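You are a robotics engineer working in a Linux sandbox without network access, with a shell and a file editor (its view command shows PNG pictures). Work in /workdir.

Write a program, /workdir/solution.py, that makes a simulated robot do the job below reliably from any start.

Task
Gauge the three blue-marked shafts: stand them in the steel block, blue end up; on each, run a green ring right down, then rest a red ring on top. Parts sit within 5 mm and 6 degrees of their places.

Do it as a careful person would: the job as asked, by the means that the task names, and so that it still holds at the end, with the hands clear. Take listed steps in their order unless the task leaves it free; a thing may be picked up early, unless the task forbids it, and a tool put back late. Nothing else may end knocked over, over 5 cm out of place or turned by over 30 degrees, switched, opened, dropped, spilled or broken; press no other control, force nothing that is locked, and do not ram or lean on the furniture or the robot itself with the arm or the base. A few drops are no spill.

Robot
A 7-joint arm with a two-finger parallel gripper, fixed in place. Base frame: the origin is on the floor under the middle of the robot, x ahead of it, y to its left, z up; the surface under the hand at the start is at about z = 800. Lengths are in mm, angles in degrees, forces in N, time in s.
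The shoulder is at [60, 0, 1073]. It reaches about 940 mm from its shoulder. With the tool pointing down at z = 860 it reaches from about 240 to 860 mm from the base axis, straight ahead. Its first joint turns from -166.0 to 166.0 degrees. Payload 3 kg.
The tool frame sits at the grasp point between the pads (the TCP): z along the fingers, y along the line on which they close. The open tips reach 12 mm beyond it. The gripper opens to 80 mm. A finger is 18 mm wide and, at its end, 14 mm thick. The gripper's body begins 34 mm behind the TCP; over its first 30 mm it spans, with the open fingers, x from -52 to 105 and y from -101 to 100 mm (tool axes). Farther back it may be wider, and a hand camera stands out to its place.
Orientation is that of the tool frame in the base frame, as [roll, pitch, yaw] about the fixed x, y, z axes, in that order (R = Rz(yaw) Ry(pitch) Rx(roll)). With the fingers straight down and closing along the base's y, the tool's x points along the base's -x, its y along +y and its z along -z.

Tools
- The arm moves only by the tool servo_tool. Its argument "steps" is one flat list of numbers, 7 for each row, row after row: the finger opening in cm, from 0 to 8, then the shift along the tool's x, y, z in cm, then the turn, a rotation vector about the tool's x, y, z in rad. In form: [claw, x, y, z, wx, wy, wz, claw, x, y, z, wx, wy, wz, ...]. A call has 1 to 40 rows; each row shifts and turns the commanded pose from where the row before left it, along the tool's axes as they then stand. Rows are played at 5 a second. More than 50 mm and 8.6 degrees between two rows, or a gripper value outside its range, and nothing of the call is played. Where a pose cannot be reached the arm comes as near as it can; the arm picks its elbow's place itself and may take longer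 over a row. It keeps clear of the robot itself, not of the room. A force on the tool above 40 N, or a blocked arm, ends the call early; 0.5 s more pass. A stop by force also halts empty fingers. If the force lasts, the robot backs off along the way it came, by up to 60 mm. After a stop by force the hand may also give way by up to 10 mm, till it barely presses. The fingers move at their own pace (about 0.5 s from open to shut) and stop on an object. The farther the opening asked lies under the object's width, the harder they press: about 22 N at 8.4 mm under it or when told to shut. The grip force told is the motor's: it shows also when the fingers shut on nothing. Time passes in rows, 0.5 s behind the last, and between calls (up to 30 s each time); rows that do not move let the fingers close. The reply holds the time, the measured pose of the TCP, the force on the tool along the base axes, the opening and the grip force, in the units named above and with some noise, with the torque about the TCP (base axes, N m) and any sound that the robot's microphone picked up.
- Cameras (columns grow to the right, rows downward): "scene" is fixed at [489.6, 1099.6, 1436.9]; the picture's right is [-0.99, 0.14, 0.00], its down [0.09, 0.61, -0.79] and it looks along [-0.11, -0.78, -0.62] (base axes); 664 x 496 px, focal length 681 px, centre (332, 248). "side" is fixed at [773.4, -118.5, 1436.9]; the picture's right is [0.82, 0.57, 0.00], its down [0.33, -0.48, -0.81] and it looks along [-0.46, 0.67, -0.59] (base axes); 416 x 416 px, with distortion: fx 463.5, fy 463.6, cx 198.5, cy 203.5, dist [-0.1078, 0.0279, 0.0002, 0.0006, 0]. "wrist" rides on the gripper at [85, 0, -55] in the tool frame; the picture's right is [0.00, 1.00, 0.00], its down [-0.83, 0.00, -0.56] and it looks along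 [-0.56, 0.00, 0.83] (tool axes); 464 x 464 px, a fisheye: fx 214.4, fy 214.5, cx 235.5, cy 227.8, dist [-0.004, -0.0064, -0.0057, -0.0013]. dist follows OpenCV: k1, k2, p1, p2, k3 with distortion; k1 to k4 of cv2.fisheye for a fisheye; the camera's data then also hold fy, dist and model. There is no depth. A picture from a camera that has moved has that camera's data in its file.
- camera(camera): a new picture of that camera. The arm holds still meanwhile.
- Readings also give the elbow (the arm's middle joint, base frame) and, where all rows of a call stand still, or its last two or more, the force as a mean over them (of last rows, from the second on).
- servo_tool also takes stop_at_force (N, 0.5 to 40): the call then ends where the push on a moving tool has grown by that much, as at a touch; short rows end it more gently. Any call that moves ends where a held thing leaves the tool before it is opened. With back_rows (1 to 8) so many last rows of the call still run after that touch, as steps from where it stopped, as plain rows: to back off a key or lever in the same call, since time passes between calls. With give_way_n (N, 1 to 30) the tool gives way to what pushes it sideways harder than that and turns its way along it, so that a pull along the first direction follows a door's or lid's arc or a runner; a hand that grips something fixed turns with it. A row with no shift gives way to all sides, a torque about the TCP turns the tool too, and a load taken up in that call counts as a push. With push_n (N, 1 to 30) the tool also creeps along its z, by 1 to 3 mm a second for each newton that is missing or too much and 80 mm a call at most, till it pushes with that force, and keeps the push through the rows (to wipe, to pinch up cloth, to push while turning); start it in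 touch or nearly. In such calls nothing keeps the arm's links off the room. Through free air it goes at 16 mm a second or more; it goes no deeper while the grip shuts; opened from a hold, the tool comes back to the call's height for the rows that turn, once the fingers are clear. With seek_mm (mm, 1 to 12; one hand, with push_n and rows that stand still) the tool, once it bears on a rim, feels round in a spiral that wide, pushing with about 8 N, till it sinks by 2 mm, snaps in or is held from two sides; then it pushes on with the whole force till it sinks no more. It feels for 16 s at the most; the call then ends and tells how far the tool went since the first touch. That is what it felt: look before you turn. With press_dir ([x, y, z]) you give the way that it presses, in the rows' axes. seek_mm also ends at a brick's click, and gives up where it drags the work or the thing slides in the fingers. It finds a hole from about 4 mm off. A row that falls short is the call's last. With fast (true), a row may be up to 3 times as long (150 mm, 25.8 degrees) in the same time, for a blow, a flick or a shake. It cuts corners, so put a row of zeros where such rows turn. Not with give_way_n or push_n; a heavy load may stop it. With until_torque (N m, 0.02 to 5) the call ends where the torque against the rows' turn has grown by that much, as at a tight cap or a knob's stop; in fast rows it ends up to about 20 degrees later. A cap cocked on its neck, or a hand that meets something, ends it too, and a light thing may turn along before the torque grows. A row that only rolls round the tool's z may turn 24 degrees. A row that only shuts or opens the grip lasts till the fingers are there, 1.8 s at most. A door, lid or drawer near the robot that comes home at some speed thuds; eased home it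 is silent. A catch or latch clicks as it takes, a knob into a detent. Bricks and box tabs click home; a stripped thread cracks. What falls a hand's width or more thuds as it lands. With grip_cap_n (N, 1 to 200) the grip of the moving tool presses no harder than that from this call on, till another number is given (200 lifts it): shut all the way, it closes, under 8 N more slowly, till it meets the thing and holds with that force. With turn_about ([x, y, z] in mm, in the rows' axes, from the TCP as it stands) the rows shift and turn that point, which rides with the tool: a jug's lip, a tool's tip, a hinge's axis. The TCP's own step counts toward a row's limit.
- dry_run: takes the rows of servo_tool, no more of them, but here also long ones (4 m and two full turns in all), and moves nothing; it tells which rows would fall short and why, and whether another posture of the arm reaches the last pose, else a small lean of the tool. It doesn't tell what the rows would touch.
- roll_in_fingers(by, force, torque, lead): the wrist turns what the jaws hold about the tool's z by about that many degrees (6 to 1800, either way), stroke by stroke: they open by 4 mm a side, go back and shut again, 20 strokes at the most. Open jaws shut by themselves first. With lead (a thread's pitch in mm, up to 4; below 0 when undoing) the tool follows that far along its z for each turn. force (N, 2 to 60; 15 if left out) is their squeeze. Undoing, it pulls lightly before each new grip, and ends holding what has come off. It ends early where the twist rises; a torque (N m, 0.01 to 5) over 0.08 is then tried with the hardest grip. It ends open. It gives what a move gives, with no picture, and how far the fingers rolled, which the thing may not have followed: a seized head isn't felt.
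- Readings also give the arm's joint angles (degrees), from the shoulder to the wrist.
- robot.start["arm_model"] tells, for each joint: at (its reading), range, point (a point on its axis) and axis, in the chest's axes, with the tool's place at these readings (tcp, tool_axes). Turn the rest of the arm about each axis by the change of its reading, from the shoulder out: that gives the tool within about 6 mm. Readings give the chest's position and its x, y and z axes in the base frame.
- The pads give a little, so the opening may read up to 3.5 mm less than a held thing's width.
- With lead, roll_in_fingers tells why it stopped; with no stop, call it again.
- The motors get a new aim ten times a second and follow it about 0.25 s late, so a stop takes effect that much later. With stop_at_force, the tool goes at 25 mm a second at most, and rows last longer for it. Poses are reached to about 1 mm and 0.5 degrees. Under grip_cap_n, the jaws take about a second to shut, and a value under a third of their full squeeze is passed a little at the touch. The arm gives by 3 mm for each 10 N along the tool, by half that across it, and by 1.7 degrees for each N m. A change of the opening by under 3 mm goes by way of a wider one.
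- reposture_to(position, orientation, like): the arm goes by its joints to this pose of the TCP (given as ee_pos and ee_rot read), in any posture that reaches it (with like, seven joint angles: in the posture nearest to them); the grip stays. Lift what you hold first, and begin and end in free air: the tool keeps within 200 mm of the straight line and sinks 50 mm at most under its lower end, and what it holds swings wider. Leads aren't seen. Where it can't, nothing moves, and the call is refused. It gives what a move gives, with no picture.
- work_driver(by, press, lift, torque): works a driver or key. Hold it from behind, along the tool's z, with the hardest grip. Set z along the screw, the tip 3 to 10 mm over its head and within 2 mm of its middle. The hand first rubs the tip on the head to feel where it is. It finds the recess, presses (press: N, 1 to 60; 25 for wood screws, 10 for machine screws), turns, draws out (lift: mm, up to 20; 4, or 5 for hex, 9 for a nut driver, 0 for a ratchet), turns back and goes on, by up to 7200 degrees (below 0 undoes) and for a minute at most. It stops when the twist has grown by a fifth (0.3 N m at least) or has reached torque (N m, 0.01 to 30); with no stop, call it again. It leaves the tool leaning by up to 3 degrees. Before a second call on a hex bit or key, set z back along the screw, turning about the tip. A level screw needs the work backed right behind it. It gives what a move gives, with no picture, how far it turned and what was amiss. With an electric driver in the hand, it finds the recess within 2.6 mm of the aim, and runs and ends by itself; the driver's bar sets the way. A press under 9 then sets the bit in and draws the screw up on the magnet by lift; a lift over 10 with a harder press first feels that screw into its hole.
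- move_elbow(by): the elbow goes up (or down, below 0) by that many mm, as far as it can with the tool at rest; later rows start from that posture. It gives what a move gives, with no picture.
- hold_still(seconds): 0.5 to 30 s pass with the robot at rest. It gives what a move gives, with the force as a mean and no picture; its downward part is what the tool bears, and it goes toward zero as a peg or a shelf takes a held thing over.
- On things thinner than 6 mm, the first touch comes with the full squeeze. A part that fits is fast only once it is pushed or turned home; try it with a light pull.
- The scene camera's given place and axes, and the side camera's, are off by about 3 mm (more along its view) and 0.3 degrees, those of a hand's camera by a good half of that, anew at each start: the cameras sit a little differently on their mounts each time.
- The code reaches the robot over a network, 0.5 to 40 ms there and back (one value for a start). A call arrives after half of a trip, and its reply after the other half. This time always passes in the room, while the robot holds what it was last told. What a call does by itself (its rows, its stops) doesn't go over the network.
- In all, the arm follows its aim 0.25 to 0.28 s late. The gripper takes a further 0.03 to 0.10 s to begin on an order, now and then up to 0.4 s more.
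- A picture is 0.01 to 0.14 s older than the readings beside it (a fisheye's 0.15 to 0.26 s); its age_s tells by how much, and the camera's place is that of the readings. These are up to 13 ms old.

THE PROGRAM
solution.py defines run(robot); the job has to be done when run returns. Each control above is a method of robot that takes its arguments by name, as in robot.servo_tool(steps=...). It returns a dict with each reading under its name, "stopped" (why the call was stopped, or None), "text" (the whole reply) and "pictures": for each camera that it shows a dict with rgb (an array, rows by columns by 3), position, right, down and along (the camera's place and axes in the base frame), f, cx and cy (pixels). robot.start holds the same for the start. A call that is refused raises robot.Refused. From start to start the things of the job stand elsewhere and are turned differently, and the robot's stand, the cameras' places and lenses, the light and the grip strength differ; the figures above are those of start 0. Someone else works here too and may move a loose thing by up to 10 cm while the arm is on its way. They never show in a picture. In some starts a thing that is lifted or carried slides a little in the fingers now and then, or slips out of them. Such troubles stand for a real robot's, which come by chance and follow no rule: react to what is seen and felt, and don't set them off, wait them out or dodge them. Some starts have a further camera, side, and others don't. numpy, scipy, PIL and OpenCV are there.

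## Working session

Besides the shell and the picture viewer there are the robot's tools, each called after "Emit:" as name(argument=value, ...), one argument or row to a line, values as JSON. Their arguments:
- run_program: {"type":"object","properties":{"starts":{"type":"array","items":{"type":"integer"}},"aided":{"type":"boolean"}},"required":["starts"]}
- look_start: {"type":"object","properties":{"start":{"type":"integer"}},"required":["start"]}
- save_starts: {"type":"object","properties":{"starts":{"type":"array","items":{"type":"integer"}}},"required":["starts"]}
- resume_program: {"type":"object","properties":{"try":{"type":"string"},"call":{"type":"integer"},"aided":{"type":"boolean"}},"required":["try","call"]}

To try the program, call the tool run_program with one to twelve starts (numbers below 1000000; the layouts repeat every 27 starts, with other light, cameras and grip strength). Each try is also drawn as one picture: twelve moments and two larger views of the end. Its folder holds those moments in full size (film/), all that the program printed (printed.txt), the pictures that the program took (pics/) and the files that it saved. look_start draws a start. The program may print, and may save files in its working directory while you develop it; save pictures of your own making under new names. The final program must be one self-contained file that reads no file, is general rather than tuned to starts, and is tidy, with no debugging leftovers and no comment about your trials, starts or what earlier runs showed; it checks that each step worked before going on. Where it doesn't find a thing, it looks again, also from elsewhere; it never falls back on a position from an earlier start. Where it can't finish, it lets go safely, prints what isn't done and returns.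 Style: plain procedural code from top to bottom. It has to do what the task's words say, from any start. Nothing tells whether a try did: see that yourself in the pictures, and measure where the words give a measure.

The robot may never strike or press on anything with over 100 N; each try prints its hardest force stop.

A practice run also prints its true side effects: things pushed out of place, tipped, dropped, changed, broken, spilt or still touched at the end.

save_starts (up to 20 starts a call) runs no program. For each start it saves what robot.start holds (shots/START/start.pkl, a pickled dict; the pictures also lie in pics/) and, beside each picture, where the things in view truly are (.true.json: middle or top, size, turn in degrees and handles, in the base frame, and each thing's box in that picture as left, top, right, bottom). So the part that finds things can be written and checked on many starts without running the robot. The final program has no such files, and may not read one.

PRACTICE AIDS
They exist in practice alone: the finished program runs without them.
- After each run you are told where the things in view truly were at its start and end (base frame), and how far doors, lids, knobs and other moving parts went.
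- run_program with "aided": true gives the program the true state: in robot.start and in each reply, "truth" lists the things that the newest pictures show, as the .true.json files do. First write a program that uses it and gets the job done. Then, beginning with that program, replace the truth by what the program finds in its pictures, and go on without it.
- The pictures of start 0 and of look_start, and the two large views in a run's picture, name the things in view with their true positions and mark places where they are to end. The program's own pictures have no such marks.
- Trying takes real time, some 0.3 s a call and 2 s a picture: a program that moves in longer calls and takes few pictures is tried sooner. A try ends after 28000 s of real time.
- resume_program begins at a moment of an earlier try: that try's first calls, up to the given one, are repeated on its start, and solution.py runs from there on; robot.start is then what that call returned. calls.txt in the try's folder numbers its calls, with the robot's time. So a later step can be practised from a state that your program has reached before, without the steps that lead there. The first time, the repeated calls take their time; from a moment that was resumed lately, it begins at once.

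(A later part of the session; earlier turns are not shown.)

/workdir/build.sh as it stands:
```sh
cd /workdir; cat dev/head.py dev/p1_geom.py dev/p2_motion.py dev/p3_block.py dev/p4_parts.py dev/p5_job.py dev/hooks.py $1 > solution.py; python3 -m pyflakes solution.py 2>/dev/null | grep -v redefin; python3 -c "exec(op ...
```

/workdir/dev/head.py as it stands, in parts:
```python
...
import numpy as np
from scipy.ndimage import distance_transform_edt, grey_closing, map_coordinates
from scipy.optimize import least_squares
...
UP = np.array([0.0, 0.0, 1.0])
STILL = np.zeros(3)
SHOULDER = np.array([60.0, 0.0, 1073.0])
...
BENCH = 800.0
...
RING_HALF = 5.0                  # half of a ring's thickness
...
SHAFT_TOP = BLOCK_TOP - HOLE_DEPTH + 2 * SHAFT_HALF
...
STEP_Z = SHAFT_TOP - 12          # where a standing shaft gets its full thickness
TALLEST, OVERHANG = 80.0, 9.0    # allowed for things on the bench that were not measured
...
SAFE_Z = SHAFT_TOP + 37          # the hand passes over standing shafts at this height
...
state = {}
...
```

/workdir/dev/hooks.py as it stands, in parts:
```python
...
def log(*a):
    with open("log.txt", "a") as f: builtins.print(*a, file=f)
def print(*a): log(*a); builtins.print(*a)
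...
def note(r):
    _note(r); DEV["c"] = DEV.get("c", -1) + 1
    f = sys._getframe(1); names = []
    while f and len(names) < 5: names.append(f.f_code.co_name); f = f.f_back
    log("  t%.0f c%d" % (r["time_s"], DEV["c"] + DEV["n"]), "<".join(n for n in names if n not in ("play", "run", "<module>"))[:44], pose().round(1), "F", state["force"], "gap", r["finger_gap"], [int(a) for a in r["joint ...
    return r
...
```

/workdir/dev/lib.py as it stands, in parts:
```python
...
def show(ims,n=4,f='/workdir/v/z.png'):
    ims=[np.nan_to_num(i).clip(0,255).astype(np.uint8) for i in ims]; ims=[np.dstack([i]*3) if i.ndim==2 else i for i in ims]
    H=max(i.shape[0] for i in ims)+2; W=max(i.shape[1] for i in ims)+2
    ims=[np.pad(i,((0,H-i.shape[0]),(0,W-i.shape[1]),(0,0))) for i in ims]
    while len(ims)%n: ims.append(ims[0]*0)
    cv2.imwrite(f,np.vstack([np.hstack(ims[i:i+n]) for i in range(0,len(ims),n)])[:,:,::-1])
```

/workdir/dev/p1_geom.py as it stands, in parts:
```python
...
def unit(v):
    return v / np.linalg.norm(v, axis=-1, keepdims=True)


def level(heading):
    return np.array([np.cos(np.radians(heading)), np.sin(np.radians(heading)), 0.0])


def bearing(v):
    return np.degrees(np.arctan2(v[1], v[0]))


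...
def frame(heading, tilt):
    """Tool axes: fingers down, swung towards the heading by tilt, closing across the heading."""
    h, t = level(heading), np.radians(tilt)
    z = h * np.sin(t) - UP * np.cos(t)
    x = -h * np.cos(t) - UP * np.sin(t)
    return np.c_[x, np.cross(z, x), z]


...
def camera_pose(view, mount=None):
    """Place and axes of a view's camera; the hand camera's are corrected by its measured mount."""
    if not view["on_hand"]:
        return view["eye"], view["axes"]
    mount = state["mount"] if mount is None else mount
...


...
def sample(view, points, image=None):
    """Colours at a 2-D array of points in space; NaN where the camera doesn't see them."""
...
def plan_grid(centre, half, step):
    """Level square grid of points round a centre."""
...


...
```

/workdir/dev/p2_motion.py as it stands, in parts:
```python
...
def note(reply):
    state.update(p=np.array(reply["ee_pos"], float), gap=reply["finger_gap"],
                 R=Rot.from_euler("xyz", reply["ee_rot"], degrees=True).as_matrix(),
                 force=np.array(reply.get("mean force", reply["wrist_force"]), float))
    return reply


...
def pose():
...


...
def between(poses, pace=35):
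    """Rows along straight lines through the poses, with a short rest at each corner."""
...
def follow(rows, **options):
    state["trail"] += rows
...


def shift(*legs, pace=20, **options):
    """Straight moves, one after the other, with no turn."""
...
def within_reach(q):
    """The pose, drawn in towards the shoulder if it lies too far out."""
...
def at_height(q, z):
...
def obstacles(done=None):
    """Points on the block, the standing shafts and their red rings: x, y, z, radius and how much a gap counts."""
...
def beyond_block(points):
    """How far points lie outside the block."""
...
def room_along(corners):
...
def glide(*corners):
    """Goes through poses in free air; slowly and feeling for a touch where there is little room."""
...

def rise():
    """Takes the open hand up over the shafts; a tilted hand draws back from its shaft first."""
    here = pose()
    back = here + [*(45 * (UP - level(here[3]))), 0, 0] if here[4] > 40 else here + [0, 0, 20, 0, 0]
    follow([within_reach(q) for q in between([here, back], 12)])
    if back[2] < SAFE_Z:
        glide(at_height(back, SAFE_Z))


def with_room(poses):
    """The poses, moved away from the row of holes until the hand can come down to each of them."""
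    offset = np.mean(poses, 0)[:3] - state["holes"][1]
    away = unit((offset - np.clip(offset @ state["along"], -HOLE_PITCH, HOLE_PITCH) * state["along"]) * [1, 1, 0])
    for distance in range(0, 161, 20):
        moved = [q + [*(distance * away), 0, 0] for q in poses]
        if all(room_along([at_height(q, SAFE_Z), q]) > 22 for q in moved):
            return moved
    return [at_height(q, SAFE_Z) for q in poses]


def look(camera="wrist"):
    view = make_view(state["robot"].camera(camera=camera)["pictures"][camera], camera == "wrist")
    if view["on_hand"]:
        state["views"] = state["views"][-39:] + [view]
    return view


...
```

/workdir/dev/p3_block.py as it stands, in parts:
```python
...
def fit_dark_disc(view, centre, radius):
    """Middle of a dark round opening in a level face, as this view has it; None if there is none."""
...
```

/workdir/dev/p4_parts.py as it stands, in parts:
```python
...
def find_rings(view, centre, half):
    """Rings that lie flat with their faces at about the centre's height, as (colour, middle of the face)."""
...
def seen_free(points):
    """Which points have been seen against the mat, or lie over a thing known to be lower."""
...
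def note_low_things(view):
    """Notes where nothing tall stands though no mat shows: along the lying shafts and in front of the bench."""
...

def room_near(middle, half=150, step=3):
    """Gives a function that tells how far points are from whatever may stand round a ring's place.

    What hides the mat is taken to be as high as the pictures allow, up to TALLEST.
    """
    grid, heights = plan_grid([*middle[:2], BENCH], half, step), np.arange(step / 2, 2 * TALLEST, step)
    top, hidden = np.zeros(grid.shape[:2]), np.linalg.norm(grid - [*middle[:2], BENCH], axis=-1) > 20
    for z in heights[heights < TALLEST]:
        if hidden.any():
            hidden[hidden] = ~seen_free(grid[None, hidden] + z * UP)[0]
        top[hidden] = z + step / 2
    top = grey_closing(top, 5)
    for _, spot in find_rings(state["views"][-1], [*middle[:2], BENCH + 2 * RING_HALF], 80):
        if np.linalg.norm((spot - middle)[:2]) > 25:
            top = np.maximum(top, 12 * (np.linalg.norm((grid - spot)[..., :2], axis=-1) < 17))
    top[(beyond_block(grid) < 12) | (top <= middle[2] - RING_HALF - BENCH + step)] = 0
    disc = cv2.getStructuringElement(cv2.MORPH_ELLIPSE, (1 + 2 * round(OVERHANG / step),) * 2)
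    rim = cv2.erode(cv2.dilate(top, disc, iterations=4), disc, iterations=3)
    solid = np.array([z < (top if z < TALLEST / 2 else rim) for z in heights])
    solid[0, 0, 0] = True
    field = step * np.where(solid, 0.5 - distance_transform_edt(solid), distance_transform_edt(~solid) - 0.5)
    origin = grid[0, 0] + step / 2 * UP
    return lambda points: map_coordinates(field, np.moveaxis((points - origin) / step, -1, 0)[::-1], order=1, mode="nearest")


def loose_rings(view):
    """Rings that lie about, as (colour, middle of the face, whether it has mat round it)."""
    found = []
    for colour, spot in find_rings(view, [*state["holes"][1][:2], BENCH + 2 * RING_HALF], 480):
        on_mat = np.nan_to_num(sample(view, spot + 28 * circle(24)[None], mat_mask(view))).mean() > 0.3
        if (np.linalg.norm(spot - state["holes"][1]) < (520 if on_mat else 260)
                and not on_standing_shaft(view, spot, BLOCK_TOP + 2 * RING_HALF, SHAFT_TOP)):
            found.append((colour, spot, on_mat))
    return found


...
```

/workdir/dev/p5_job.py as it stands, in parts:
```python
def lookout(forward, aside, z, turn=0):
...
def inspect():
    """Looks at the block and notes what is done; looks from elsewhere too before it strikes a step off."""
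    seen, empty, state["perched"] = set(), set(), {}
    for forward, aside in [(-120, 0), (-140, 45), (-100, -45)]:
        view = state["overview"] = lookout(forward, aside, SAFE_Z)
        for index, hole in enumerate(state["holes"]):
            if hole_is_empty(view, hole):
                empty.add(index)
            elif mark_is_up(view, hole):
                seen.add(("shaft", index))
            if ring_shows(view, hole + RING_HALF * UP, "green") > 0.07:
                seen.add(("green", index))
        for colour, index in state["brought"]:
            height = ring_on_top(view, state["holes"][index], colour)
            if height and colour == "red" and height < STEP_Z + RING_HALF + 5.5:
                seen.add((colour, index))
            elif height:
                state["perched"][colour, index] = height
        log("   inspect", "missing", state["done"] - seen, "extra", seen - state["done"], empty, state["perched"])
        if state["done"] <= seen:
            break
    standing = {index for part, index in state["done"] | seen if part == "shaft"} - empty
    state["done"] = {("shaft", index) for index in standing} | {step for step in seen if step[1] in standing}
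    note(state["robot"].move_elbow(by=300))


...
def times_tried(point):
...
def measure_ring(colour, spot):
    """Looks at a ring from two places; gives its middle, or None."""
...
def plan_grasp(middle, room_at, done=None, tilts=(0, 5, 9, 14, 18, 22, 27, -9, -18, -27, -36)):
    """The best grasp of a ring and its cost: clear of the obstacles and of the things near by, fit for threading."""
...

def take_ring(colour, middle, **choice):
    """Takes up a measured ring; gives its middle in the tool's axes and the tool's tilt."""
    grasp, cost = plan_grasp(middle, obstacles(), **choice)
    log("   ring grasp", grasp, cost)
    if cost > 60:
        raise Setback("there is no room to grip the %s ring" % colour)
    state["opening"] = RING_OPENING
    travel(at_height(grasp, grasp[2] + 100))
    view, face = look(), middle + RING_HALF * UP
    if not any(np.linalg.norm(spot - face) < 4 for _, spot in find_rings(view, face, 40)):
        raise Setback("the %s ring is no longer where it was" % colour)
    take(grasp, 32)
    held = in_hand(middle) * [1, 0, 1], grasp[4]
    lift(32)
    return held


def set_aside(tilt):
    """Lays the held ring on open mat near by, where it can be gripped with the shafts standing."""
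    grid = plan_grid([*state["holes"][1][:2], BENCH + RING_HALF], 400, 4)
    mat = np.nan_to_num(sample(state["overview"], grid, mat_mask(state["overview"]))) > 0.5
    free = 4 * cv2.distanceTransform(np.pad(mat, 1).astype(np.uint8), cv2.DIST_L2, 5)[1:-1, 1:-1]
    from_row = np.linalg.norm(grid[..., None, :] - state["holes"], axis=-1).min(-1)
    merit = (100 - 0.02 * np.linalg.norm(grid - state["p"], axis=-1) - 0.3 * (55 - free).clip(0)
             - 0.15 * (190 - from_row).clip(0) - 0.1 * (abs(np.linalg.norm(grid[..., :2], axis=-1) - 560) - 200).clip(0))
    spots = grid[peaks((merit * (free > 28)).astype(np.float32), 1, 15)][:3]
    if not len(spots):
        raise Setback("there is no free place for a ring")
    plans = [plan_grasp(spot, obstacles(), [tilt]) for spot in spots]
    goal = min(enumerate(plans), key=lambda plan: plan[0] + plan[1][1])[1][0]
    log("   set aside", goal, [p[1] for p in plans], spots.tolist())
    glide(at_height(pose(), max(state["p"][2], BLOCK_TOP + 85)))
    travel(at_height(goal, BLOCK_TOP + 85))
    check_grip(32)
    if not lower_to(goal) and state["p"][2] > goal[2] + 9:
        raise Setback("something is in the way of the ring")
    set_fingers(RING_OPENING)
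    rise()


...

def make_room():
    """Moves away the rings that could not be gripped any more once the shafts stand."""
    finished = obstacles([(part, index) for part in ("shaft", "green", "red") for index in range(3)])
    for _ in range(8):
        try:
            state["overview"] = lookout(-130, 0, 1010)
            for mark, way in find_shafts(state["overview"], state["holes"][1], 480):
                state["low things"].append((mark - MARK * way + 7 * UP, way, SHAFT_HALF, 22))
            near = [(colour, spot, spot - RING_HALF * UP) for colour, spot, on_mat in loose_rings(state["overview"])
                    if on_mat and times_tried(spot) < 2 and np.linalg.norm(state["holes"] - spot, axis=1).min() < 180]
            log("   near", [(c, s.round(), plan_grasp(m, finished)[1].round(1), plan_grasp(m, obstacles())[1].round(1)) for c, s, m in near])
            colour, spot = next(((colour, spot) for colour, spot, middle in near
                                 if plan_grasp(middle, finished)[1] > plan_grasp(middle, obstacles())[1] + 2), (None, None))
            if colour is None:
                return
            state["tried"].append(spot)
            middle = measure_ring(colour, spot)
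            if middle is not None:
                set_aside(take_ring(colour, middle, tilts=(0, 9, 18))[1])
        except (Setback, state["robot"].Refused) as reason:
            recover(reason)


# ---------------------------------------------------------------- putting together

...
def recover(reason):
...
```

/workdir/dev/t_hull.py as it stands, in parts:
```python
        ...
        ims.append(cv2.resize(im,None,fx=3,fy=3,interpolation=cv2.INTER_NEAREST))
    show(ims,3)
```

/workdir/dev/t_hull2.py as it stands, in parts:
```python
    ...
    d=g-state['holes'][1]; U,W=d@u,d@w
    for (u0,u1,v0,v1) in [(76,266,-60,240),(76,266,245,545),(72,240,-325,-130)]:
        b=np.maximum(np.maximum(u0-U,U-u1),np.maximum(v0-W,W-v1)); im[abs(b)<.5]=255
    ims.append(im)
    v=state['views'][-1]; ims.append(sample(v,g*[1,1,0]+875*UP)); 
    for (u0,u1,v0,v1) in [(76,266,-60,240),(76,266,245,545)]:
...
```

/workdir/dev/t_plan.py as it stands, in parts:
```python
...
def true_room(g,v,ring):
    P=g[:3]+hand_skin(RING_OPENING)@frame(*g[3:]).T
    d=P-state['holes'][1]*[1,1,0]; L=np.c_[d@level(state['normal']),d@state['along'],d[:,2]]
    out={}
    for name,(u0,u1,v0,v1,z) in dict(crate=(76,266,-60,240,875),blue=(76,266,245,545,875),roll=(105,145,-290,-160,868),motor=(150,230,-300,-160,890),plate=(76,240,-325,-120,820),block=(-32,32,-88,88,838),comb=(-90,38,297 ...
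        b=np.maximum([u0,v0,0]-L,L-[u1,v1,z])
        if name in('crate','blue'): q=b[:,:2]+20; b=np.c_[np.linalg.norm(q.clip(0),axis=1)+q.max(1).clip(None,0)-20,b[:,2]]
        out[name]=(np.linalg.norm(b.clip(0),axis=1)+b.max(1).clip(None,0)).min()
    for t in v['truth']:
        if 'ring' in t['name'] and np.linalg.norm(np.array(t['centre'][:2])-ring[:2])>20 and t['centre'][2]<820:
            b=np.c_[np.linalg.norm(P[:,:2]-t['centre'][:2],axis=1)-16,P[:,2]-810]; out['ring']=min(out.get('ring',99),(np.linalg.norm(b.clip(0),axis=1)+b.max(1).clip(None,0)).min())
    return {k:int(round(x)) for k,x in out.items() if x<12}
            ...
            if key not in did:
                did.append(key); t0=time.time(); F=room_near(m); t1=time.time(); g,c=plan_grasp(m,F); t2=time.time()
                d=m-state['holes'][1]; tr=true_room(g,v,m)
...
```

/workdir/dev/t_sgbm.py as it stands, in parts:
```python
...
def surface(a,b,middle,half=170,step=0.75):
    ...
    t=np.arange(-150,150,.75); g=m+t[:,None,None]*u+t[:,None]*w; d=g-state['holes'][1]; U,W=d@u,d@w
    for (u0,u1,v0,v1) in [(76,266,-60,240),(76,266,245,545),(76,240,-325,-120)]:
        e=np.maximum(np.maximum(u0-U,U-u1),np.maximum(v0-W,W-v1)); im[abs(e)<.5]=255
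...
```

View /workdir/v/z.png

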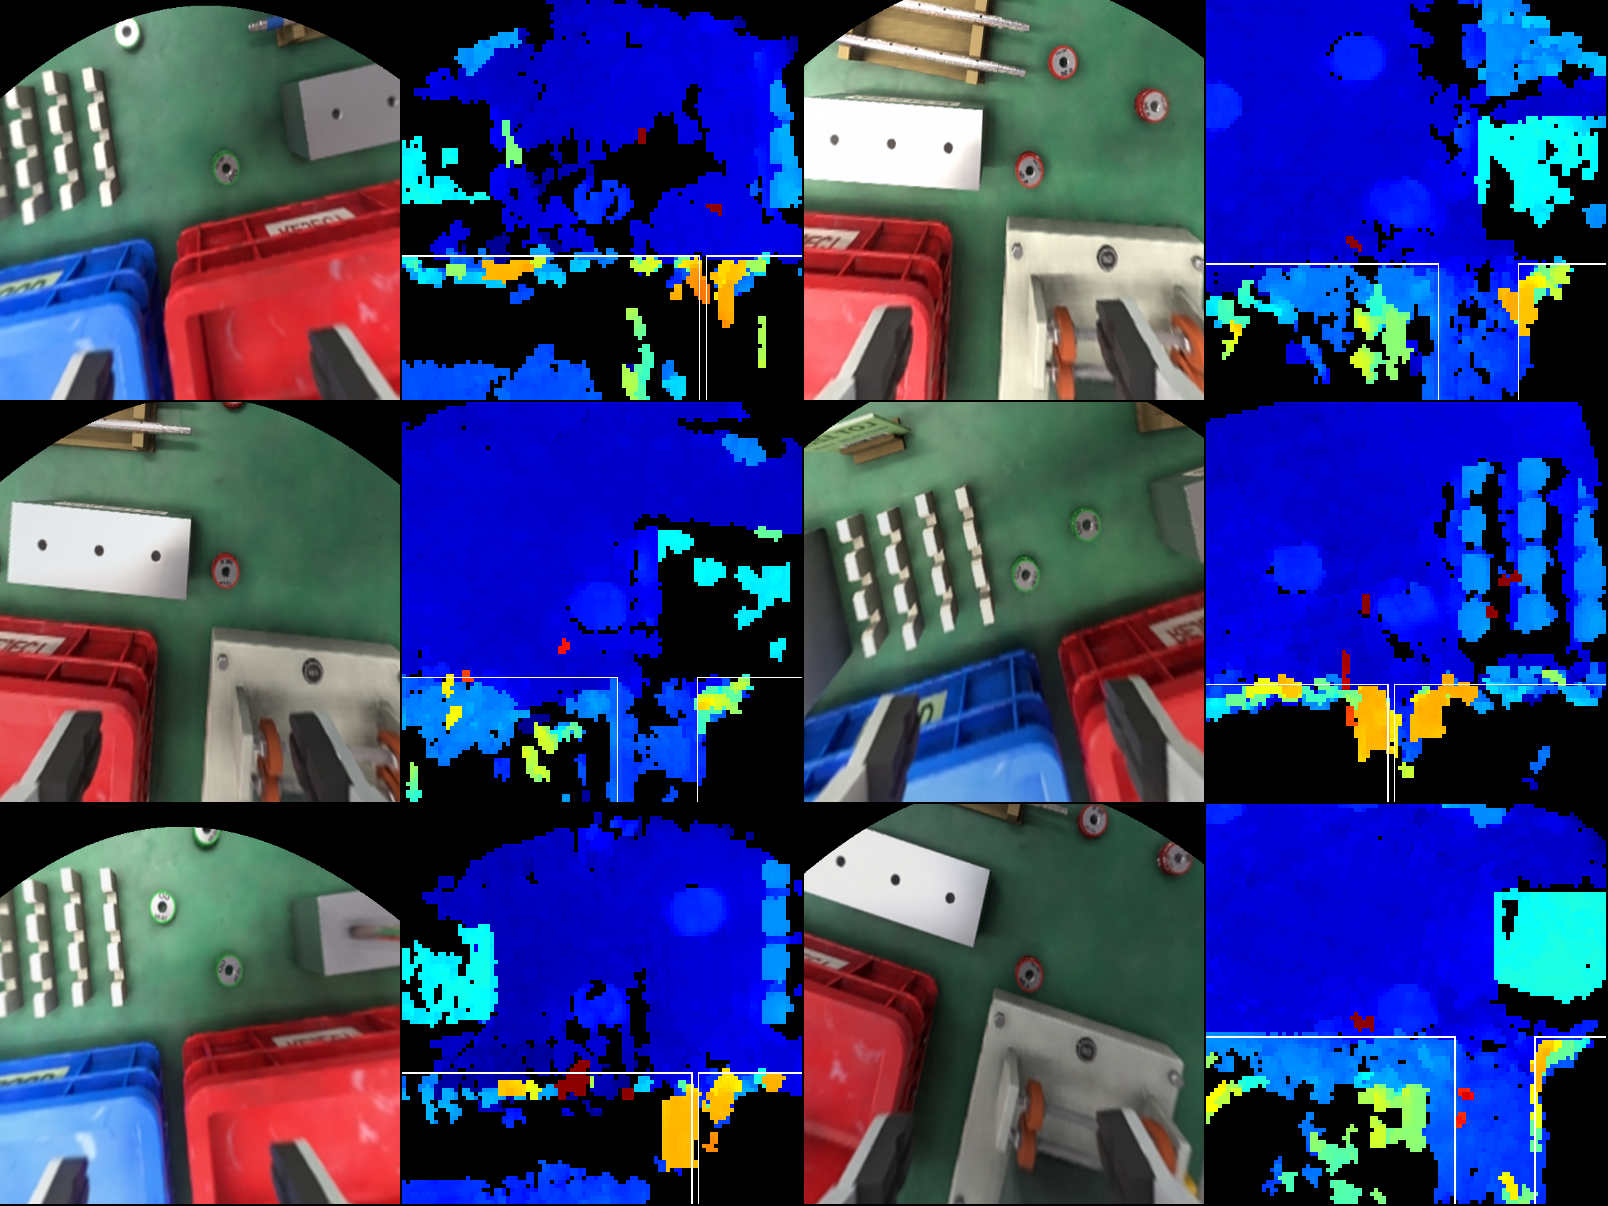

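```bash
cd /workdir && python3 - <<'EOF'
p=open('dev/p4_parts.py').read()
a=p.index("def room_near("); b=p.index("def loose_rings")
p=p[:a]+'''def stereo_tops(first, second, grid, step=0.75, shifts=160):
    """Height over the bench of the highest surface that two views side by side show over each point of a grid."""
    eye, centre = camera_pose(first)[0], grid.mean((0, 1)) - 10 * UP
    base = (camera_pose(second)[0] - eye) * [1, 1, 0]
    right, down = unit(base), np.cross(UP, unit(base))
    plane = centre + np.arange(-280, 220, step)[:, None] * right + np.arange(-220, 220, step)[:, None, None] * down
    images = [np.nan_to_num(sample(view, plane)).clip(0, 255).astype(np.uint8) for view in (first, second)]
    matcher = cv2.StereoSGBM_create(0, shifts, 7, 1200, 7000, disp12MaxDiff=2, uniquenessRatio=10,
                                    speckleWindowSize=200, speckleRange=2, mode=cv2.STEREO_SGBM_MODE_HH)
    parallax = matcher.compute(*images) / 16 * step
    good = (parallax > 0) & (images[0].sum(-1) > 12)
    points = plane[good] + (parallax[good] / (parallax[good] + np.linalg.norm(base)))[:, None] * (eye - plane[good])
    cols, rows = np.round((points - grid[0, 0])[:, :2] / (grid[0, 1, 0] - grid[0, 0, 0])).astype(int).T
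    inside = (np.minimum(rows, cols) >= 0) & (np.maximum(rows, cols) < len(grid))
    tops = np.full(grid.shape[:2], np.nan)
    np.fmax.at(tops, (rows[inside], cols[inside]), points[inside, 2] - BENCH)
    return tops


def room_near(middle, pair=(), step=3):
    """Gives a function that tells how far points are from whatever may stand round a ring's place.

    What hides the mat is taken to be as high as the pictures allow, up to TALLEST, unless a pair
    of views shows it to be a low, broad surface.
    """
    grid, heights = plan_grid([*middle[:2], BENCH], 150, step), np.arange(step / 2, 2 * TALLEST, step)
    top, hidden = np.zeros(grid.shape[:2]), np.linalg.norm(grid - [*middle[:2], BENCH], axis=-1) > 20
    for z in heights[heights < TALLEST]:
        if hidden.any():
            hidden[hidden] = ~seen_free(grid[None, hidden] + z * UP)[0]
        top[hidden] = z + step / 2
    top = grey_closing(top, 5)
    if pair:
        seen = stereo_tops(*pair, grid)
        top[binary_opening(binary_closing(seen < 28, iterations=2) & ~(seen >= 28) & (top > 28), np.ones((5, 5)))] = 28
    for _, spot in find_rings(state["views"][-1], [*middle[:2], BENCH + 2 * RING_HALF], 80):
        if np.linalg.norm((spot - middle)[:2]) > 25:
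            top = np.maximum(top, 12 * (np.linalg.norm((grid - spot)[..., :2], axis=-1) < 17))
    top[(beyond_block(grid) < 12) | (top <= middle[2] - RING_HALF - BENCH + step)] = 0
    disc = cv2.getStructuringElement(cv2.MORPH_ELLIPSE, (1 + 2 * round(OVERHANG / step),) * 2)
    rim = cv2.erode(cv2.dilate(top, disc, iterations=4), disc, iterations=3)
    solid = np.array([z < (top if z < TALLEST / 2 else rim) for z in heights])
    solid[0, 0, 0] = True
    field = step * np.where(solid, 0.5 - distance_transform_edt(solid), distance_transform_edt(~solid) - 0.5)
    origin = grid[0, 0] + step / 2 * UP
    return lambda points: map_coordinates(field, ((points - origin) / step).T[::-1], order=1, mode="nearest")


'''+p[b:]
open('dev/p4_parts.py','w').write(p)
p=open('dev/head.py').read()
p=p.replace("import distance_transform_edt,","import binary_closing, binary_opening, distance_transform_edt,")
open('dev/head.py','w').write(p)
t=open('dev/t_plan.py').read()
t=t.replace("F=room_near(m)","F=room_near(m,state['views'][-2:])").replace("roll=(105,145,-290,-160,868)","roll=(105,145,-290,-148,868)")
open('dev/t_plan.py','w').write(t)
t=open('dev/t_hull2.py').read()
t=t.replace("F=room_near(m)","F=room_near(m,state['views'][-2:])").replace("(72,240,-325,-130)","(76,240,-325,-120)")
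t=t[:t.index("    v=state['views'][-1]; ims")]+"show(ims,3)\n"
open('dev/t_hull2.py','w').write(t)
EOF
python3 dev/t_hull2.py; python3 dev/t_plan.py '030*' '020*'
```

```text
020_start34 9 r 0 (44, -150) head -5 tilt 18 cost 21.0 {'block': 2} 1.8 1.4s
020_start44 49 g 5 (-22, 262) head 55 tilt 22 cost 1.3 {'crate': 11, 'comb': 6} 2.5 1.5s
020_start44 64 r 6 (16, -149) head -123 tilt -36 cost 29.6 {'roll': 5, 'plate': 10} 1.8 5.8s
020_start51 96 r 8 (22, -167) head 25 tilt 27 cost 25.5 {'block': 10} 3.1 4.3s
030_start60 9 g 0 (34, 167) head 1 tilt 18 cost 4.9 {'crate': 8, 'block': 2} 1.8 1.8s
030_start60 38 g 3 (34, 167) head 156 tilt -36 cost 11.8 {'blue': 5, 'block': 4} 2.5 1.8s
030_start61 14 r 0 (43, -150) head -10 tilt 18 cost 20.5 {'crate': 9, 'block': 2} 1.1 1.2s
030_start62 9 r 0 (52, -156) head 9 tilt 14 cost 0.8 {'plate': 9, 'block': 4} 1.0 0.8s
030_start62 73 r 8 (52, -156) head -21 tilt 22 cost 37.6 {'crate': 3, 'plate': 2, 'block': 5} 1.6 1.8s
030_start63 9 r 0 (28, -144) head -15 tilt 14 cost 2.1 {'crate': 10, 'block': 4} 1.4 1.3s
030_start64 29 g 3 (-13, 174) head -48 tilt 18 cost 7.1 {'crate': 11, 'ring': 8} 1.9 1.5s
030_start64 44 g 4 (14, 254) head 32 tilt 27 cost 28.8 {'crate': 5, 'comb': 7} 2.3 1.1s
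030_start65 28 g 3 (25, 173) head -26 tilt 27 cost 1.8 {'blue': 4, 'block': 10, 'ring': 7} 1.8 1.7s
030_start66 15 r 0 (20, -131) head 36 tilt 27 cost 5.9 {'block': 3} 1.7 1.4s
030_start66 54 g 4 (35, 161) head 151 tilt -36 cost 19.5 {'crate': 9, 'blue': 0, 'block': 6} 2.2 2.4s
030_start66 64 g 4 (6, 254) head 37 tilt 22 cost 13.2 {'crate': 4, 'comb': 8} 2.3 1.4s
```

View /workdir/v/z.png

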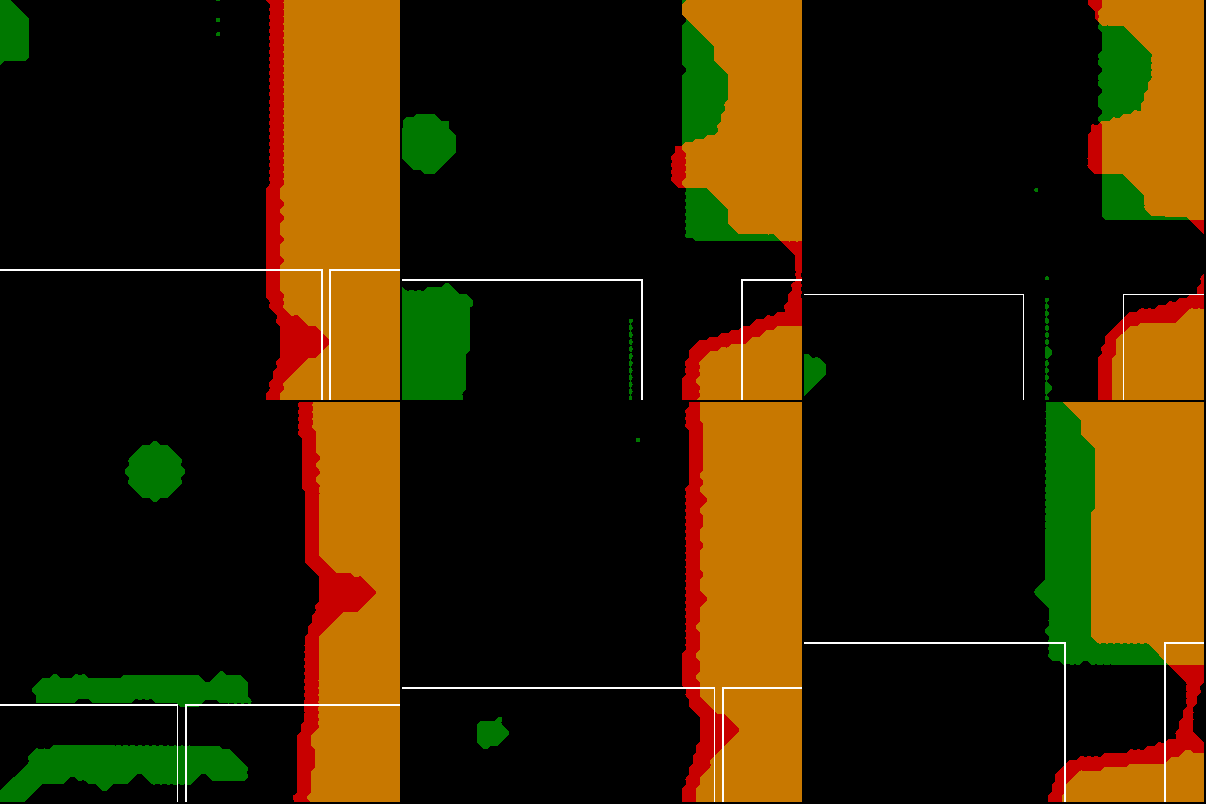

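```bash
cd /workdir && python3 - <<'EOF'
p=open('dev/p4_parts.py').read()
p=p.replace("BENCH + 2 * RING_HALF], 80):","BENCH + 2 * RING_HALF], 145):")
open('dev/p4_parts.py','w').write(p)

p=open('dev/p5_job.py').read()
p=p.replace('''def take_ring(colour, middle, **choice):
    """Takes up a measured ring; gives its middle in the tool's axes and the tool's tilt."""
    grasp, cost = plan_grasp(middle, obstacles(), **choice)
    log("   ring grasp", grasp, cost)
    if cost > 60:''','''def take_ring(colour, middle):
    """Takes up the ring just measured; gives its middle in the tool's axes and the tool's tilt."""
    grasp, cost = plan_grasp(middle, room_near(middle, state["views"][-2:]))
    log("   ring grasp", grasp, cost)
    if cost > 190:''')
p=p.replace('''    if not any(np.linalg.norm(spot - face) < 4 for _, spot in find_rings(view, face, 40)):
''','''    bores = [spot for _, spot in find_rings(view, face, 40)] + [fit_dark_disc(view, face, 5.1)]
    if not any(bore is not None and np.linalg.norm(bore - face) < 3.5 for bore in bores):
''')
p=p.replace("plans = [plan_grasp(spot, obstacles(), [tilt]) for spot in spots]","plans = [plan_grasp(spot, room_near(spot), tilts=[tilt]) for spot in spots]")
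a=p.index("def make_room"); b=p.index("# ---------------------------------------------------------------- putting together")
p=p[:a]+'''def hemmed_in(middle):
    """Whether a ring will be harder to grip once the shafts stand."""
    room_at, finished = room_near(middle), [(part, index) for part in ("shaft", "green", "red") for index in range(3)]
    log("   near", middle, plan_grasp(middle, room_at, finished), plan_grasp(middle, room_at))
    return plan_grasp(middle, room_at, finished)[1] > plan_grasp(middle, room_at)[1] + 2


def make_room():
    """Moves away the rings that the standing shafts would hem in."""
    easy = []
    for _ in range(10):
        try:
            ease_arm()
            state["overview"] = lookout(-130, 0, 1010)
            note_low_things(state["overview"])
            for colour, spot, on_mat in loose_rings(state["overview"]):
                if (not on_mat or times_tried(spot) > 3 or np.linalg.norm(state["holes"] - spot, axis=1).min() > 180
                        or any(np.linalg.norm(spot - other) < 10 for other in easy)):
                    continue
                if hemmed_in(spot - RING_HALF * UP):
                    break
                easy.append(spot)
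            else:
                return
            state["tried"].append(spot)
            middle = measure_ring(colour, spot)
            if middle is not None:
                set_aside(take_ring(colour, middle)[1])
        except (Setback, state["robot"].Refused) as reason:
            recover(reason)


'''+p[b:]
p=p.replace('''    seen, empty, state["perched"] = set(), set(), {}
''','''    seen, empty, state["perched"] = set(), set(), {}
    ease_arm()
''')
p=p.replace('''    note(state["robot"].move_elbow(by=300))
''','')
open('dev/p5_job.py','w').write(p)

p=open('dev/p2_motion.py').read()
p=p.replace('''gap=reply["finger_gap"],
''','''gap=reply["finger_gap"], joints=reply["joint angles"],
''')
p=p.replace('''                 R=Rot.from_euler("xyz", reply["ee_rot"], degrees=True).as_matrix(),
                 force=np.array(reply.get("mean force", reply["wrist_force"]), float))''','''                 R=Rot.from_euler("xyz", reply["ee_rot"], degrees=True).as_matrix())''')
a=p.index("def rise"); b=p.index("def with_room")
p=p[:a]+'''def rise():
    """Takes the open hand up over the shafts; a tilted hand draws back from its shaft first and swings upright."""
    here = pose()
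    way = [here, here + [0, 0, 20, 0, 0]]
    if here[4] > 40:
        back = np.array([*(UP - level(here[3])), 0, 0])
        way = [here, here + 35 * back, here + 90 * back - [0, 0, 0, 0, here[4] - 20]]
        way = way if room_along(way[1:]) > 12 else [here, here + 45 * back]
    follow([within_reach(q) for q in between(way, 12)])
    if way[-1][2] < SAFE_Z:
        glide(at_height(way[-1], SAFE_Z))


def ease_arm():
    """If the arm has wound itself up, it goes high over the bench and back to its plain posture."""
    if abs(state["joints"][2]) < 30 and abs(state["joints"][4]) < 100:
        return
    shift(max(0, SAFE_Z + 110 - state["p"][2]) * UP, STILL, stop_at_force=10)
    place = (state["holes"][1] - 150 * level(state["normal"])) * [1, 1, 0] + (SAFE_Z + 110) * UP
    azimuth = bearing(place - SHOULDER)
    turned = Rot.from_matrix(frame(state["normal"], 0)).as_euler("xyz", degrees=True)
    note(state["robot"].reposture_to(position=place.tolist(), orientation=turned.tolist(),
                                     like=[azimuth, -10, 0, 110, 0, 80, azimuth - state["normal"]]))


'''+p[b:]
open('dev/p2_motion.py','w').write(p)
h=open('dev/hooks.py').read()
h=h.replace('''"F", state["force"],''','''"F", r["wrist_force"],''')
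open('dev/hooks.py','w').write(h)
EOF
grep -n 'state\["force"\]' dev/p*.py; sh build.sh
```

```text
(no output)
```

Emit:
run_program(
  starts=[60,62,65,66],
  aided=true,
)

```text
start 60: the program ran to its end; ended at 609 s after 273 calls; force stops 0; side effects: none; picture: runs/031_start60/film.png
truly, at the start (base frame, mm): blue-marked shaft middle [465.0, 355.0, 821.0], turned -45.0 degrees; blue-marked shaft middle [495.0, 382.0, 821.0], turned -45.0 degrees; blue-marked shaft middle [525.0, 409.0, 821.0], turned -45.0 degrees; green ring gauge middle [321.0, 575.0, 805.0], turned 66.0 degrees; green ring gauge middle [338.0, 466.0, 805.0], turned -33.0 degrees; green ring gauge middle [491.0, 615.0, 805.0], turned -89.0 degrees; red ring gauge middle [731.0, 367.0, 805.0], turned 140.0 degrees; red ring gauge middle [707.0, 280.0, 805.0], turned -76.0 degrees; red ring gauge middle [628.0, 203.0, 805.0], turned -162.0 degrees; long shaft rest middle [495.0, 382.0, 811.0], turned -45.0 degrees; gauge block middle [585.0, 473.0, 819.0], turned -45.0 degrees
truly, at the end (base frame, mm): blue-marked shaft middle [625.0, 433.0, 933.0], turned -33.0 degrees; blue-marked shaft middle [585.0, 472.0, 933.0], turned -135.0 degrees; blue-marked shaft middle [546.0, 512.0, 933.0], turned 91.0 degrees; green ring gauge middle [546.0, 513.0, 843.0], turned 25.0 degrees; green ring gauge middle [585.0, 472.0, 843.0], turned -30.0 degrees; green ring gauge middle [625.0, 433.0, 843.0], turned -25.0 degrees; red ring gauge middle [546.0, 512.0, 1050.0], turned 155.0 degrees; red ring gauge middle [625.0, 433.0, 1050.0], turned -33.0 degrees; red ring gauge middle [585.0, 473.0, 1050.0], turned -135.0 degrees; long shaft rest middle [496.0,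 383.0, 811.0], turned -45.0 degrees; gauge block middle [585.0, 473.0, 819.0], turned -45.0 degrees; reject crate middle [643.0, 658.0, 837.0], turned -45.0 degrees; idle roller middle [835.0, 397.0, 850.0], turned to 0.0 degrees (shut 0.0, open 360.0); power key of the roller stand middle [814.0, 377.0, 821.0], slid to -0.0 (shut 0.0, open 2.0); notched comb middle [355.0, 670.0, 811.0], turned -45.0 degrees; driven roller middle [854.0, 416.0, 850.0], turned to 0.0 degrees (shut 0.0, open 360.0)
truly, parts that move: idle roller turns from 0 (shut) to 360 (open) degrees: 0 at the start, 0 to 0 on the way, 0 at the end; power key of the roller stand slides from 0 (shut) to 2 (open) mm: -0 at the start, -0 to -0 on the way, -0 at the end; right bench drawer slides from 0 (shut) to 340 (open) mm: 0 at the start, 0 to 0 on the way, 0 at the end; driven roller turns from 0 (shut) to 360 (open) degrees: 0 at the start, 0 to 0 on the way, 0 at the end; digital scale tare button slides from 0 (shut) to 2 (open) mm: -0 at the start, -0 to -0 on the way, -0 at the end

start 62: the program ran to its end; ended at 592 s after 252 calls; force stops 0; side effects: none; picture: runs/031_start62/film.png
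truly, at the start (base frame, mm): blue-marked shaft middle [473.0, 326.0, 821.0], turned -46.0 degrees; blue-marked shaft middle [503.0, 353.0, 821.0], turned -46.0 degrees; blue-marked shaft middle [533.0, 379.0, 821.0], turned -46.0 degrees; green ring gauge middle [416.0, 561.0, 805.0], turned -8.0 degrees; green ring gauge middle [481.0, 590.0, 805.0], turned 47.0 degrees; green ring gauge middle [460.0, 524.0, 805.0], turned -47.0 degrees; red ring gauge middle [723.0, 192.0, 805.0], turned 10.0 degrees; red ring gauge middle [642.0, 259.0, 805.0], turned -33.0 degrees; red ring gauge middle [732.0, 398.0, 805.0], turned 160.0 degrees; long shaft rest middle [503.0, 353.0, 811.0], turned -46.0 degrees
truly, at the end (base frame, mm): blue-marked shaft middle [625.0, 433.0, 933.0], turned -138.0 degrees; blue-marked shaft middle [585.0, 473.0, 933.0], turned -139.0 degrees; blue-marked shaft middle [546.0, 512.0, 933.0], turned 28.0 degrees; green ring gauge middle [546.0, 513.0, 843.0], turned -56.0 degrees; green ring gauge middle [585.0, 473.0, 843.0], turned 80.0 degrees; green ring gauge middle [625.0, 433.0, 843.0], turned 26.0 degrees; red ring gauge middle [545.0, 513.0, 1050.0], turned 21.0 degrees; red ring gauge middle [625.0, 433.0, 1050.0], turned 9.0 degrees; red ring gauge middle [586.0, 473.0, 1050.0], turned 177.0 degrees; long shaft rest middle [505.0, 354.0, 811.0], turned -46.0 degrees; gauge block middle [585.0, 473.0, 819.0], turned -45.0 degrees; reject crate middle [643.0, 658.0, 837.0], turned -45.0 degrees; idle roller middle [835.0, 397.0, 850.0], turned to 0.0 degrees (shut 0.0, open 360.0); power key of the roller stand middle [814.0, 377.0, 821.0], slid to -0.0 (shut 0.0, open 2.0); notched comb middle [355.0, 670.0, 811.0], turned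 -45.0 degrees; driven roller middle [854.0, 416.0, 850.0], turned to 0.0 degrees (shut 0.0, open 360.0)
truly, parts that move: idle roller turns from 0 (shut) to 360 (open) degrees: 0 at the start, 0 to 0 on the way, 0 at the end; power key of the roller stand slides from 0 (shut) to 2 (open) mm: -0 at the start, -0 to -0 on the way, -0 at the end; right bench drawer slides from 0 (shut) to 340 (open) mm: 0 at the start, 0 to 0 on the way, 0 at the end; driven roller turns from 0 (shut) to 360 (open) degrees: 0 at the start, 0 to 0 on the way, 0 at the end

start 65: the program ran to its end; ended at 589 s after 255 calls; force stops 0; side effects: none; picture: runs/031_start65/film.png
truly, at the start (base frame, mm): blue-marked shaft middle [432.0, 226.0, 821.0], turned -42.0 degrees; blue-marked shaft middle [460.0, 254.0, 821.0], turned -42.0 degrees; blue-marked shaft middle [488.0, 282.0, 821.0], turned -42.0 degrees; green ring gauge middle [340.0, 416.0, 805.0], turned 94.0 degrees; green ring gauge middle [346.0, 508.0, 805.0], turned 153.0 degrees; green ring gauge middle [445.0, 506.0, 805.0], turned 75.0 degrees; red ring gauge middle [675.0, 188.0, 805.0], turned 34.0 degrees; red ring gauge middle [761.0, 146.0, 805.0], turned -150.0 degrees; red ring gauge middle [606.0, 95.0, 805.0], turned 112.0 degrees; long shaft rest middle [460.0, 254.0, 811.0], turned -42.0 degrees
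truly, at the end (base frame, mm): blue-marked shaft middle [590.0, 327.0, 933.0], turned 40.0 degrees; blue-marked shaft middle [550.0, 366.0, 933.0], turned -158.0 degrees; blue-marked shaft middle [510.0, 406.0, 933.0], turned -76.0 degrees; green ring gauge middle [590.0, 327.0, 843.0], turned 125.0 degrees; green ring gauge middle [510.0, 406.0, 843.0], turned 86.0 degrees; green ring gauge middle [550.0, 367.0, 843.0], turned 90.0 degrees; red ring gauge middle [590.0, 328.0, 1050.0], turned 82.0 degrees; red ring gauge middle [511.0, 406.0, 1050.0], turned -135.0 degrees; red ring gauge middle [551.0, 367.0, 1050.0], turned 150.0 degrees; long shaft rest middle [462.0, 256.0, 811.0], turned -42.0 degrees; gauge block middle [550.0, 367.0, 819.0], turned -45.0 degrees; reject crate middle [608.0, 552.0, 837.0], turned -45.0 degrees; idle roller middle [800.0, 291.0, 850.0], turned to 0.0 degrees (shut 0.0, open 360.0); power key of the roller stand middle [779.0, 270.0, 821.0], slid to -0.0 (shut 0.0, open 2.0); notched comb middle [319.0, 564.0, 811.0], turned -45.0 degrees; driven roller middle [819.0, 310.0, 850.0], turned to 0.0 degrees (shut 0.0, open 360.0)
truly, parts that move: idle roller turns from 0 (shut) to 360 (open) degrees: 0 at the start, 0 to 0 on the way, 0 at the end; power key of the roller stand slides from 0 (shut) to 2 (open) mm: -0 at the start, -0 to -0 on the way, -0 at the end; driven roller turns from 0 (shut) to 360 (open) degrees: 0 at the start, 0 to 0 on the way, 0 at the end; digital scale tare button slides from 0 (shut) to 2 (open) mm: -0 at the start, -0 to -0 on the way, -0 at the end; right bench drawer slides from 0 (shut) to 340 (open) mm: 0 at the start, 0 to 0 on the way, 0 at the end

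start 66: the program ran to its end; ended at 640 s after 265 calls; force stops 0; side effects: none; picture: runs/031_start66/film.png
truly, at the start (base frame, mm): blue-marked shaft middle [349.0, 517.0, 821.0], turned -46.0 degrees; blue-marked shaft middle [379.0, 544.0, 821.0], turned -46.0 degrees; blue-marked shaft middle [409.0, 570.0, 821.0], turned -46.0 degrees; green ring gauge middle [425.0, 753.0, 805.0], turned 2.0 degrees; green ring gauge middle [311.0, 706.0, 805.0], turned 61.0 degrees; green ring gauge middle [339.0, 798.0, 805.0], turned -119.0 degrees; red ring gauge middle [585.0, 318.0, 805.0], turned 141.0 degrees; red ring gauge middle [621.0, 535.0, 805.0], turned -46.0 degrees; red ring gauge middle [495.0, 415.0, 805.0], turned 2.0 degrees
truly, at the end (base frame, mm): blue-marked shaft middle [554.0, 575.0, 933.0], turned 124.0 degrees; blue-marked shaft middle [514.0, 614.0, 933.0], turned -163.0 degrees; blue-marked shaft middle [475.0, 654.0, 933.0], turned -77.0 degrees; green ring gauge middle [475.0, 653.0, 843.0], turned -35.0 degrees; green ring gauge middle [554.0, 575.0, 843.0], turned 65.0 degrees; green ring gauge middle [514.0, 614.0, 843.0], turned -150.0 degrees; red ring gauge middle [475.0, 653.0, 1050.0], turned 139.0 degrees; red ring gauge middle [515.0, 614.0, 1050.0], turned 24.0 degrees; red ring gauge middle [554.0, 574.0, 1050.0], turned 26.0 degrees; long shaft rest middle [379.0, 543.0, 811.0], turned -46.0 degrees; gauge block middle [515.0, 614.0, 819.0], turned -45.0 degrees; reject crate middle [572.0, 799.0, 837.0], turned -45.0 degrees; idle roller middle [765.0, 539.0, 850.0], turned to 0.0 degrees (shut 0.0, open 360.0); power key of the roller stand middle [744.0, 518.0, 821.0], slid to -0.0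 (shut 0.0, open 2.0); notched comb middle [284.0, 812.0, 811.0], turned -45.0 degrees; driven roller middle [784.0, 558.0, 850.0], turned to 0.0 degrees (shut 0.0, open 360.0)
truly, parts that move: power key of the roller stand slides from 0 (shut) to 2 (open) mm: -0 at the start, -0 to -0 on the way, -0 at the end; idle roller turns from 0 (shut) to 360 (open) degrees: 0 at the start, 0 to 0 on the way, 0 at the end; driven roller turns from 0 (shut) to 360 (open) degrees: 0 at the start, 0 to 0 on the way, 0 at the end; right bench drawer slides from 0 (shut) to 340 (open) mm: 0 at the start, 0 to 0 on the way, 0 at the end
```

```bash
cd /workdir && cat > dev/odd.py <<'EOF'
import sys,glob,re,os
for run in sorted(r for a in sys.argv[1:] for r in glob.glob('/workdir/runs/'+a)):
    L=open(run+'/log.txt').read().split('\n'); hops=[]; odd=[]; ease=0; aside=0; costs=[]; let=[]
    for l in L:
        if l.startswith('== step'): hops.append([l.split()[2][0]+l.split()[3],0])
        if l.startswith('   feel'): hops[-1][1]+=1
        if l.startswith('   tip'): hops[-1][0]+='T'
        if l.startswith('   set aside'): aside+=1
        if l.startswith('   let go'): let.append(int(float(l.strip(' ]').split()[-1])))
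        if l.startswith('   ring grasp'): costs.append(int(float(l.split()[-1])))
        if l.startswith('  t'):
            who=l.split()[2]
            if who.startswith('ease_arm'): ease+=1
            if ('out of reach' in l or 'stopped in' in l or 'ended' in l) and not re.search('work_down|find_tip|shift<seat_shaft',who): odd.append(re.sub(r' +',' ',re.sub(r'F \[[^]]*\]|\[\(.out of reach[^,]*,[^,]*,','',l))[:210])
        if 'inspect missing' in l and ('missing set() extra set()' not in l or not l.endswith('{}')): odd.append(l[:150])
        if l.startswith(('Setback','While','Not done')): odd.append(l[:100])
    print(os.path.basename(run),' '.join('%s:%d'%tuple(h) for h in hops),'| ease',ease,'aside',aside,'costs',costs,'let',let)
    for o in odd[:int(os.environ.get('N',8))]: print('    ',o)
EOF
python3 dev/odd.py '031*'; grep -h "ease_arm" runs/031*/log.txt | cut -c1-170 | head -8
```

```text
031_start60 s2:1 s1:3 s0T:6 g0:3 g1:2 g2:1 r0:1 r1:1 r2:2 | ease 0 aside 2 costs [4, 4, 0, 0, 0, 0, 0, 0] let [34, 32, 35]
        inspect missing set() extra set() set() {('green', 0): np.float64(1044.3015668490134)}
        inspect missing set() extra set() set() {('green', 0): np.float64(1043.9830522647796)}
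        inspect missing set() extra set() set() {('green', 0): np.float64(1043.9145419172473)}
031_start62 s2:3 s1T:5 s0:1 g0:2 g1:2 g2:2 r0:1 r1:4 r2:1 | ease 2 aside 1 costs [6, 0, 0, 0, 0, 0, 0] let [35, 33, 36]
        inspect missing set() extra set() set() {('green', 2): np.float64(1065.8740884952842)}
        inspect missing set() extra set() set() {('green', 0): np.float64(1043.76443119078)}
        inspect missing set() extra set() set() {('green', 0): np.float64(1044.0336230337446)}
        inspect missing set() extra set() set() {('green', 0): np.float64(1043.9132942483484)}
031_start65 s2:1 s1:1 s0:1 g0:2 g1:2 g2:2 r0:1 r1:4 r2:1 | ease 2 aside 1 costs [0, 0, 0, 0, 0, 0, 0] let [34, 34, 34]
        inspect missing set() extra set() set() {('green', 0): np.float64(1065.9427307812634)}
        inspect missing set() extra set() set() {('green', 0): np.float64(1043.769820006024), ('green', 2): np.float64(1065.581329867585)}
        inspect missing set() extra set() set() {('green', 0): np.float64(1043.7641269304777)}
        inspect missing set() extra set() set() {('green', 0): np.float64(1043.8075376335548)}
031_start66 s2T:4 s1:2 s0:1 g0:1 g1:1 g2:2 r0:1 r1:1 r2:1 | ease 0 aside 2 costs [7, 30, 0, 14, 0, 0, 0, 0] let [35, 30, 32]
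      t82 c29 shift<lower_to<set_aside<make_room [239.6 702.2 816.5 71.2 18.1] gap 30.5 [71, 44, 4, 98, -11, 19, 13] stopped in row 7: the force on the tool changed by as much a 
        inspect missing set() extra set() set() {('green', 0): np.float64(1043.7458881429984)}
        inspect missing set() extra set() set() {('green', 0): np.float64(1043.7570739353368), ('green', 2): np.float64(1065.6856543715526)}
        inspect missing set() extra set() set() {('green', 0): np.float64(1044.020791154911)}
  t452 c184 shift<ease_arm<inspect<gauge_shafts [ 452.6  496.4 1205.3    9.8   19.7] F [-0.2, -0.4, -0.3] gap 41.8 [84, 4, -30, 98, -12, 64, 48]  
  t454 c185 ease_arm<inspect<gauge_shafts [ 478.7  366.7 1204.9   44.7    0. ] F [0.2, -0.4, 0.1] gap 41.8 [74, -1, -33, 100, 0, 81, -3]  
  t546 c229 shift<ease_arm<inspect<gauge_shafts [ 585.   473.6 1204.6   44.8    0. ] F [0.1, 0.4, -0.1] gap 41.9 [56, 36, -28, 49, 16, 97, -8]  
  t549 c230 ease_arm<inspect<gauge_shafts [ 478.6  367.  1204.7   44.6    0.1] F [-0.7, 0.7, -0.5] gap 41.9 [41, -1, 0, 100, 0, 80, -3]  
  t225 c98 shift<ease_arm<inspect<gauge_shafts [ 597.6  236.5 1204.6   94.9   19.8] F [-0.1, -0.8, -0.5] gap 34.6 [50, 1, -33, 99, 20, 75, -82]  
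  t228 c99 ease_arm<inspect<gauge_shafts [ 444.1  259.9 1205.3   45.    -0.1] F [-0.3, -0.1, 0.7] gap 34.6 [27, -17, 5, 117, 1, 79, -12]  
  t416 c175 shift<ease_arm<inspect<gauge_shafts [ 414.3  389.2 1204.5   10.1   19.8] F [-0.3, -0.5, -0.1] gap 42.2 [115, -28, -52, 118, -40, 71, 64]  
  t419 c176 ease_arm<inspect<gauge_shafts [ 444.1  260.3 1205.2   44.8    0. ] F [0.8, 0.0, 0.5] gap 42.2 [27, -17, 5, 117, 1, 79, -12]  
```

```bash
cd /workdir && python3 - <<'EOF'
p=open('dev/p5_job.py').read()
p=p.replace('''            if height and colour == "red" and height < STEP_Z + RING_HALF + 5.5:
                seen.add((colour, index))
            elif height:
''','''            if height and colour == "red" and height < STEP_Z + RING_HALF + 5.5:
                seen.add((colour, index))
            elif height and (colour == "red" or STEP_Z + 2 < height < SHAFT_TOP + RING_HALF + 2):
''')
open('dev/p5_job.py','w').write(p)
EOF
sh build.sh
```

```text
(no output)
```

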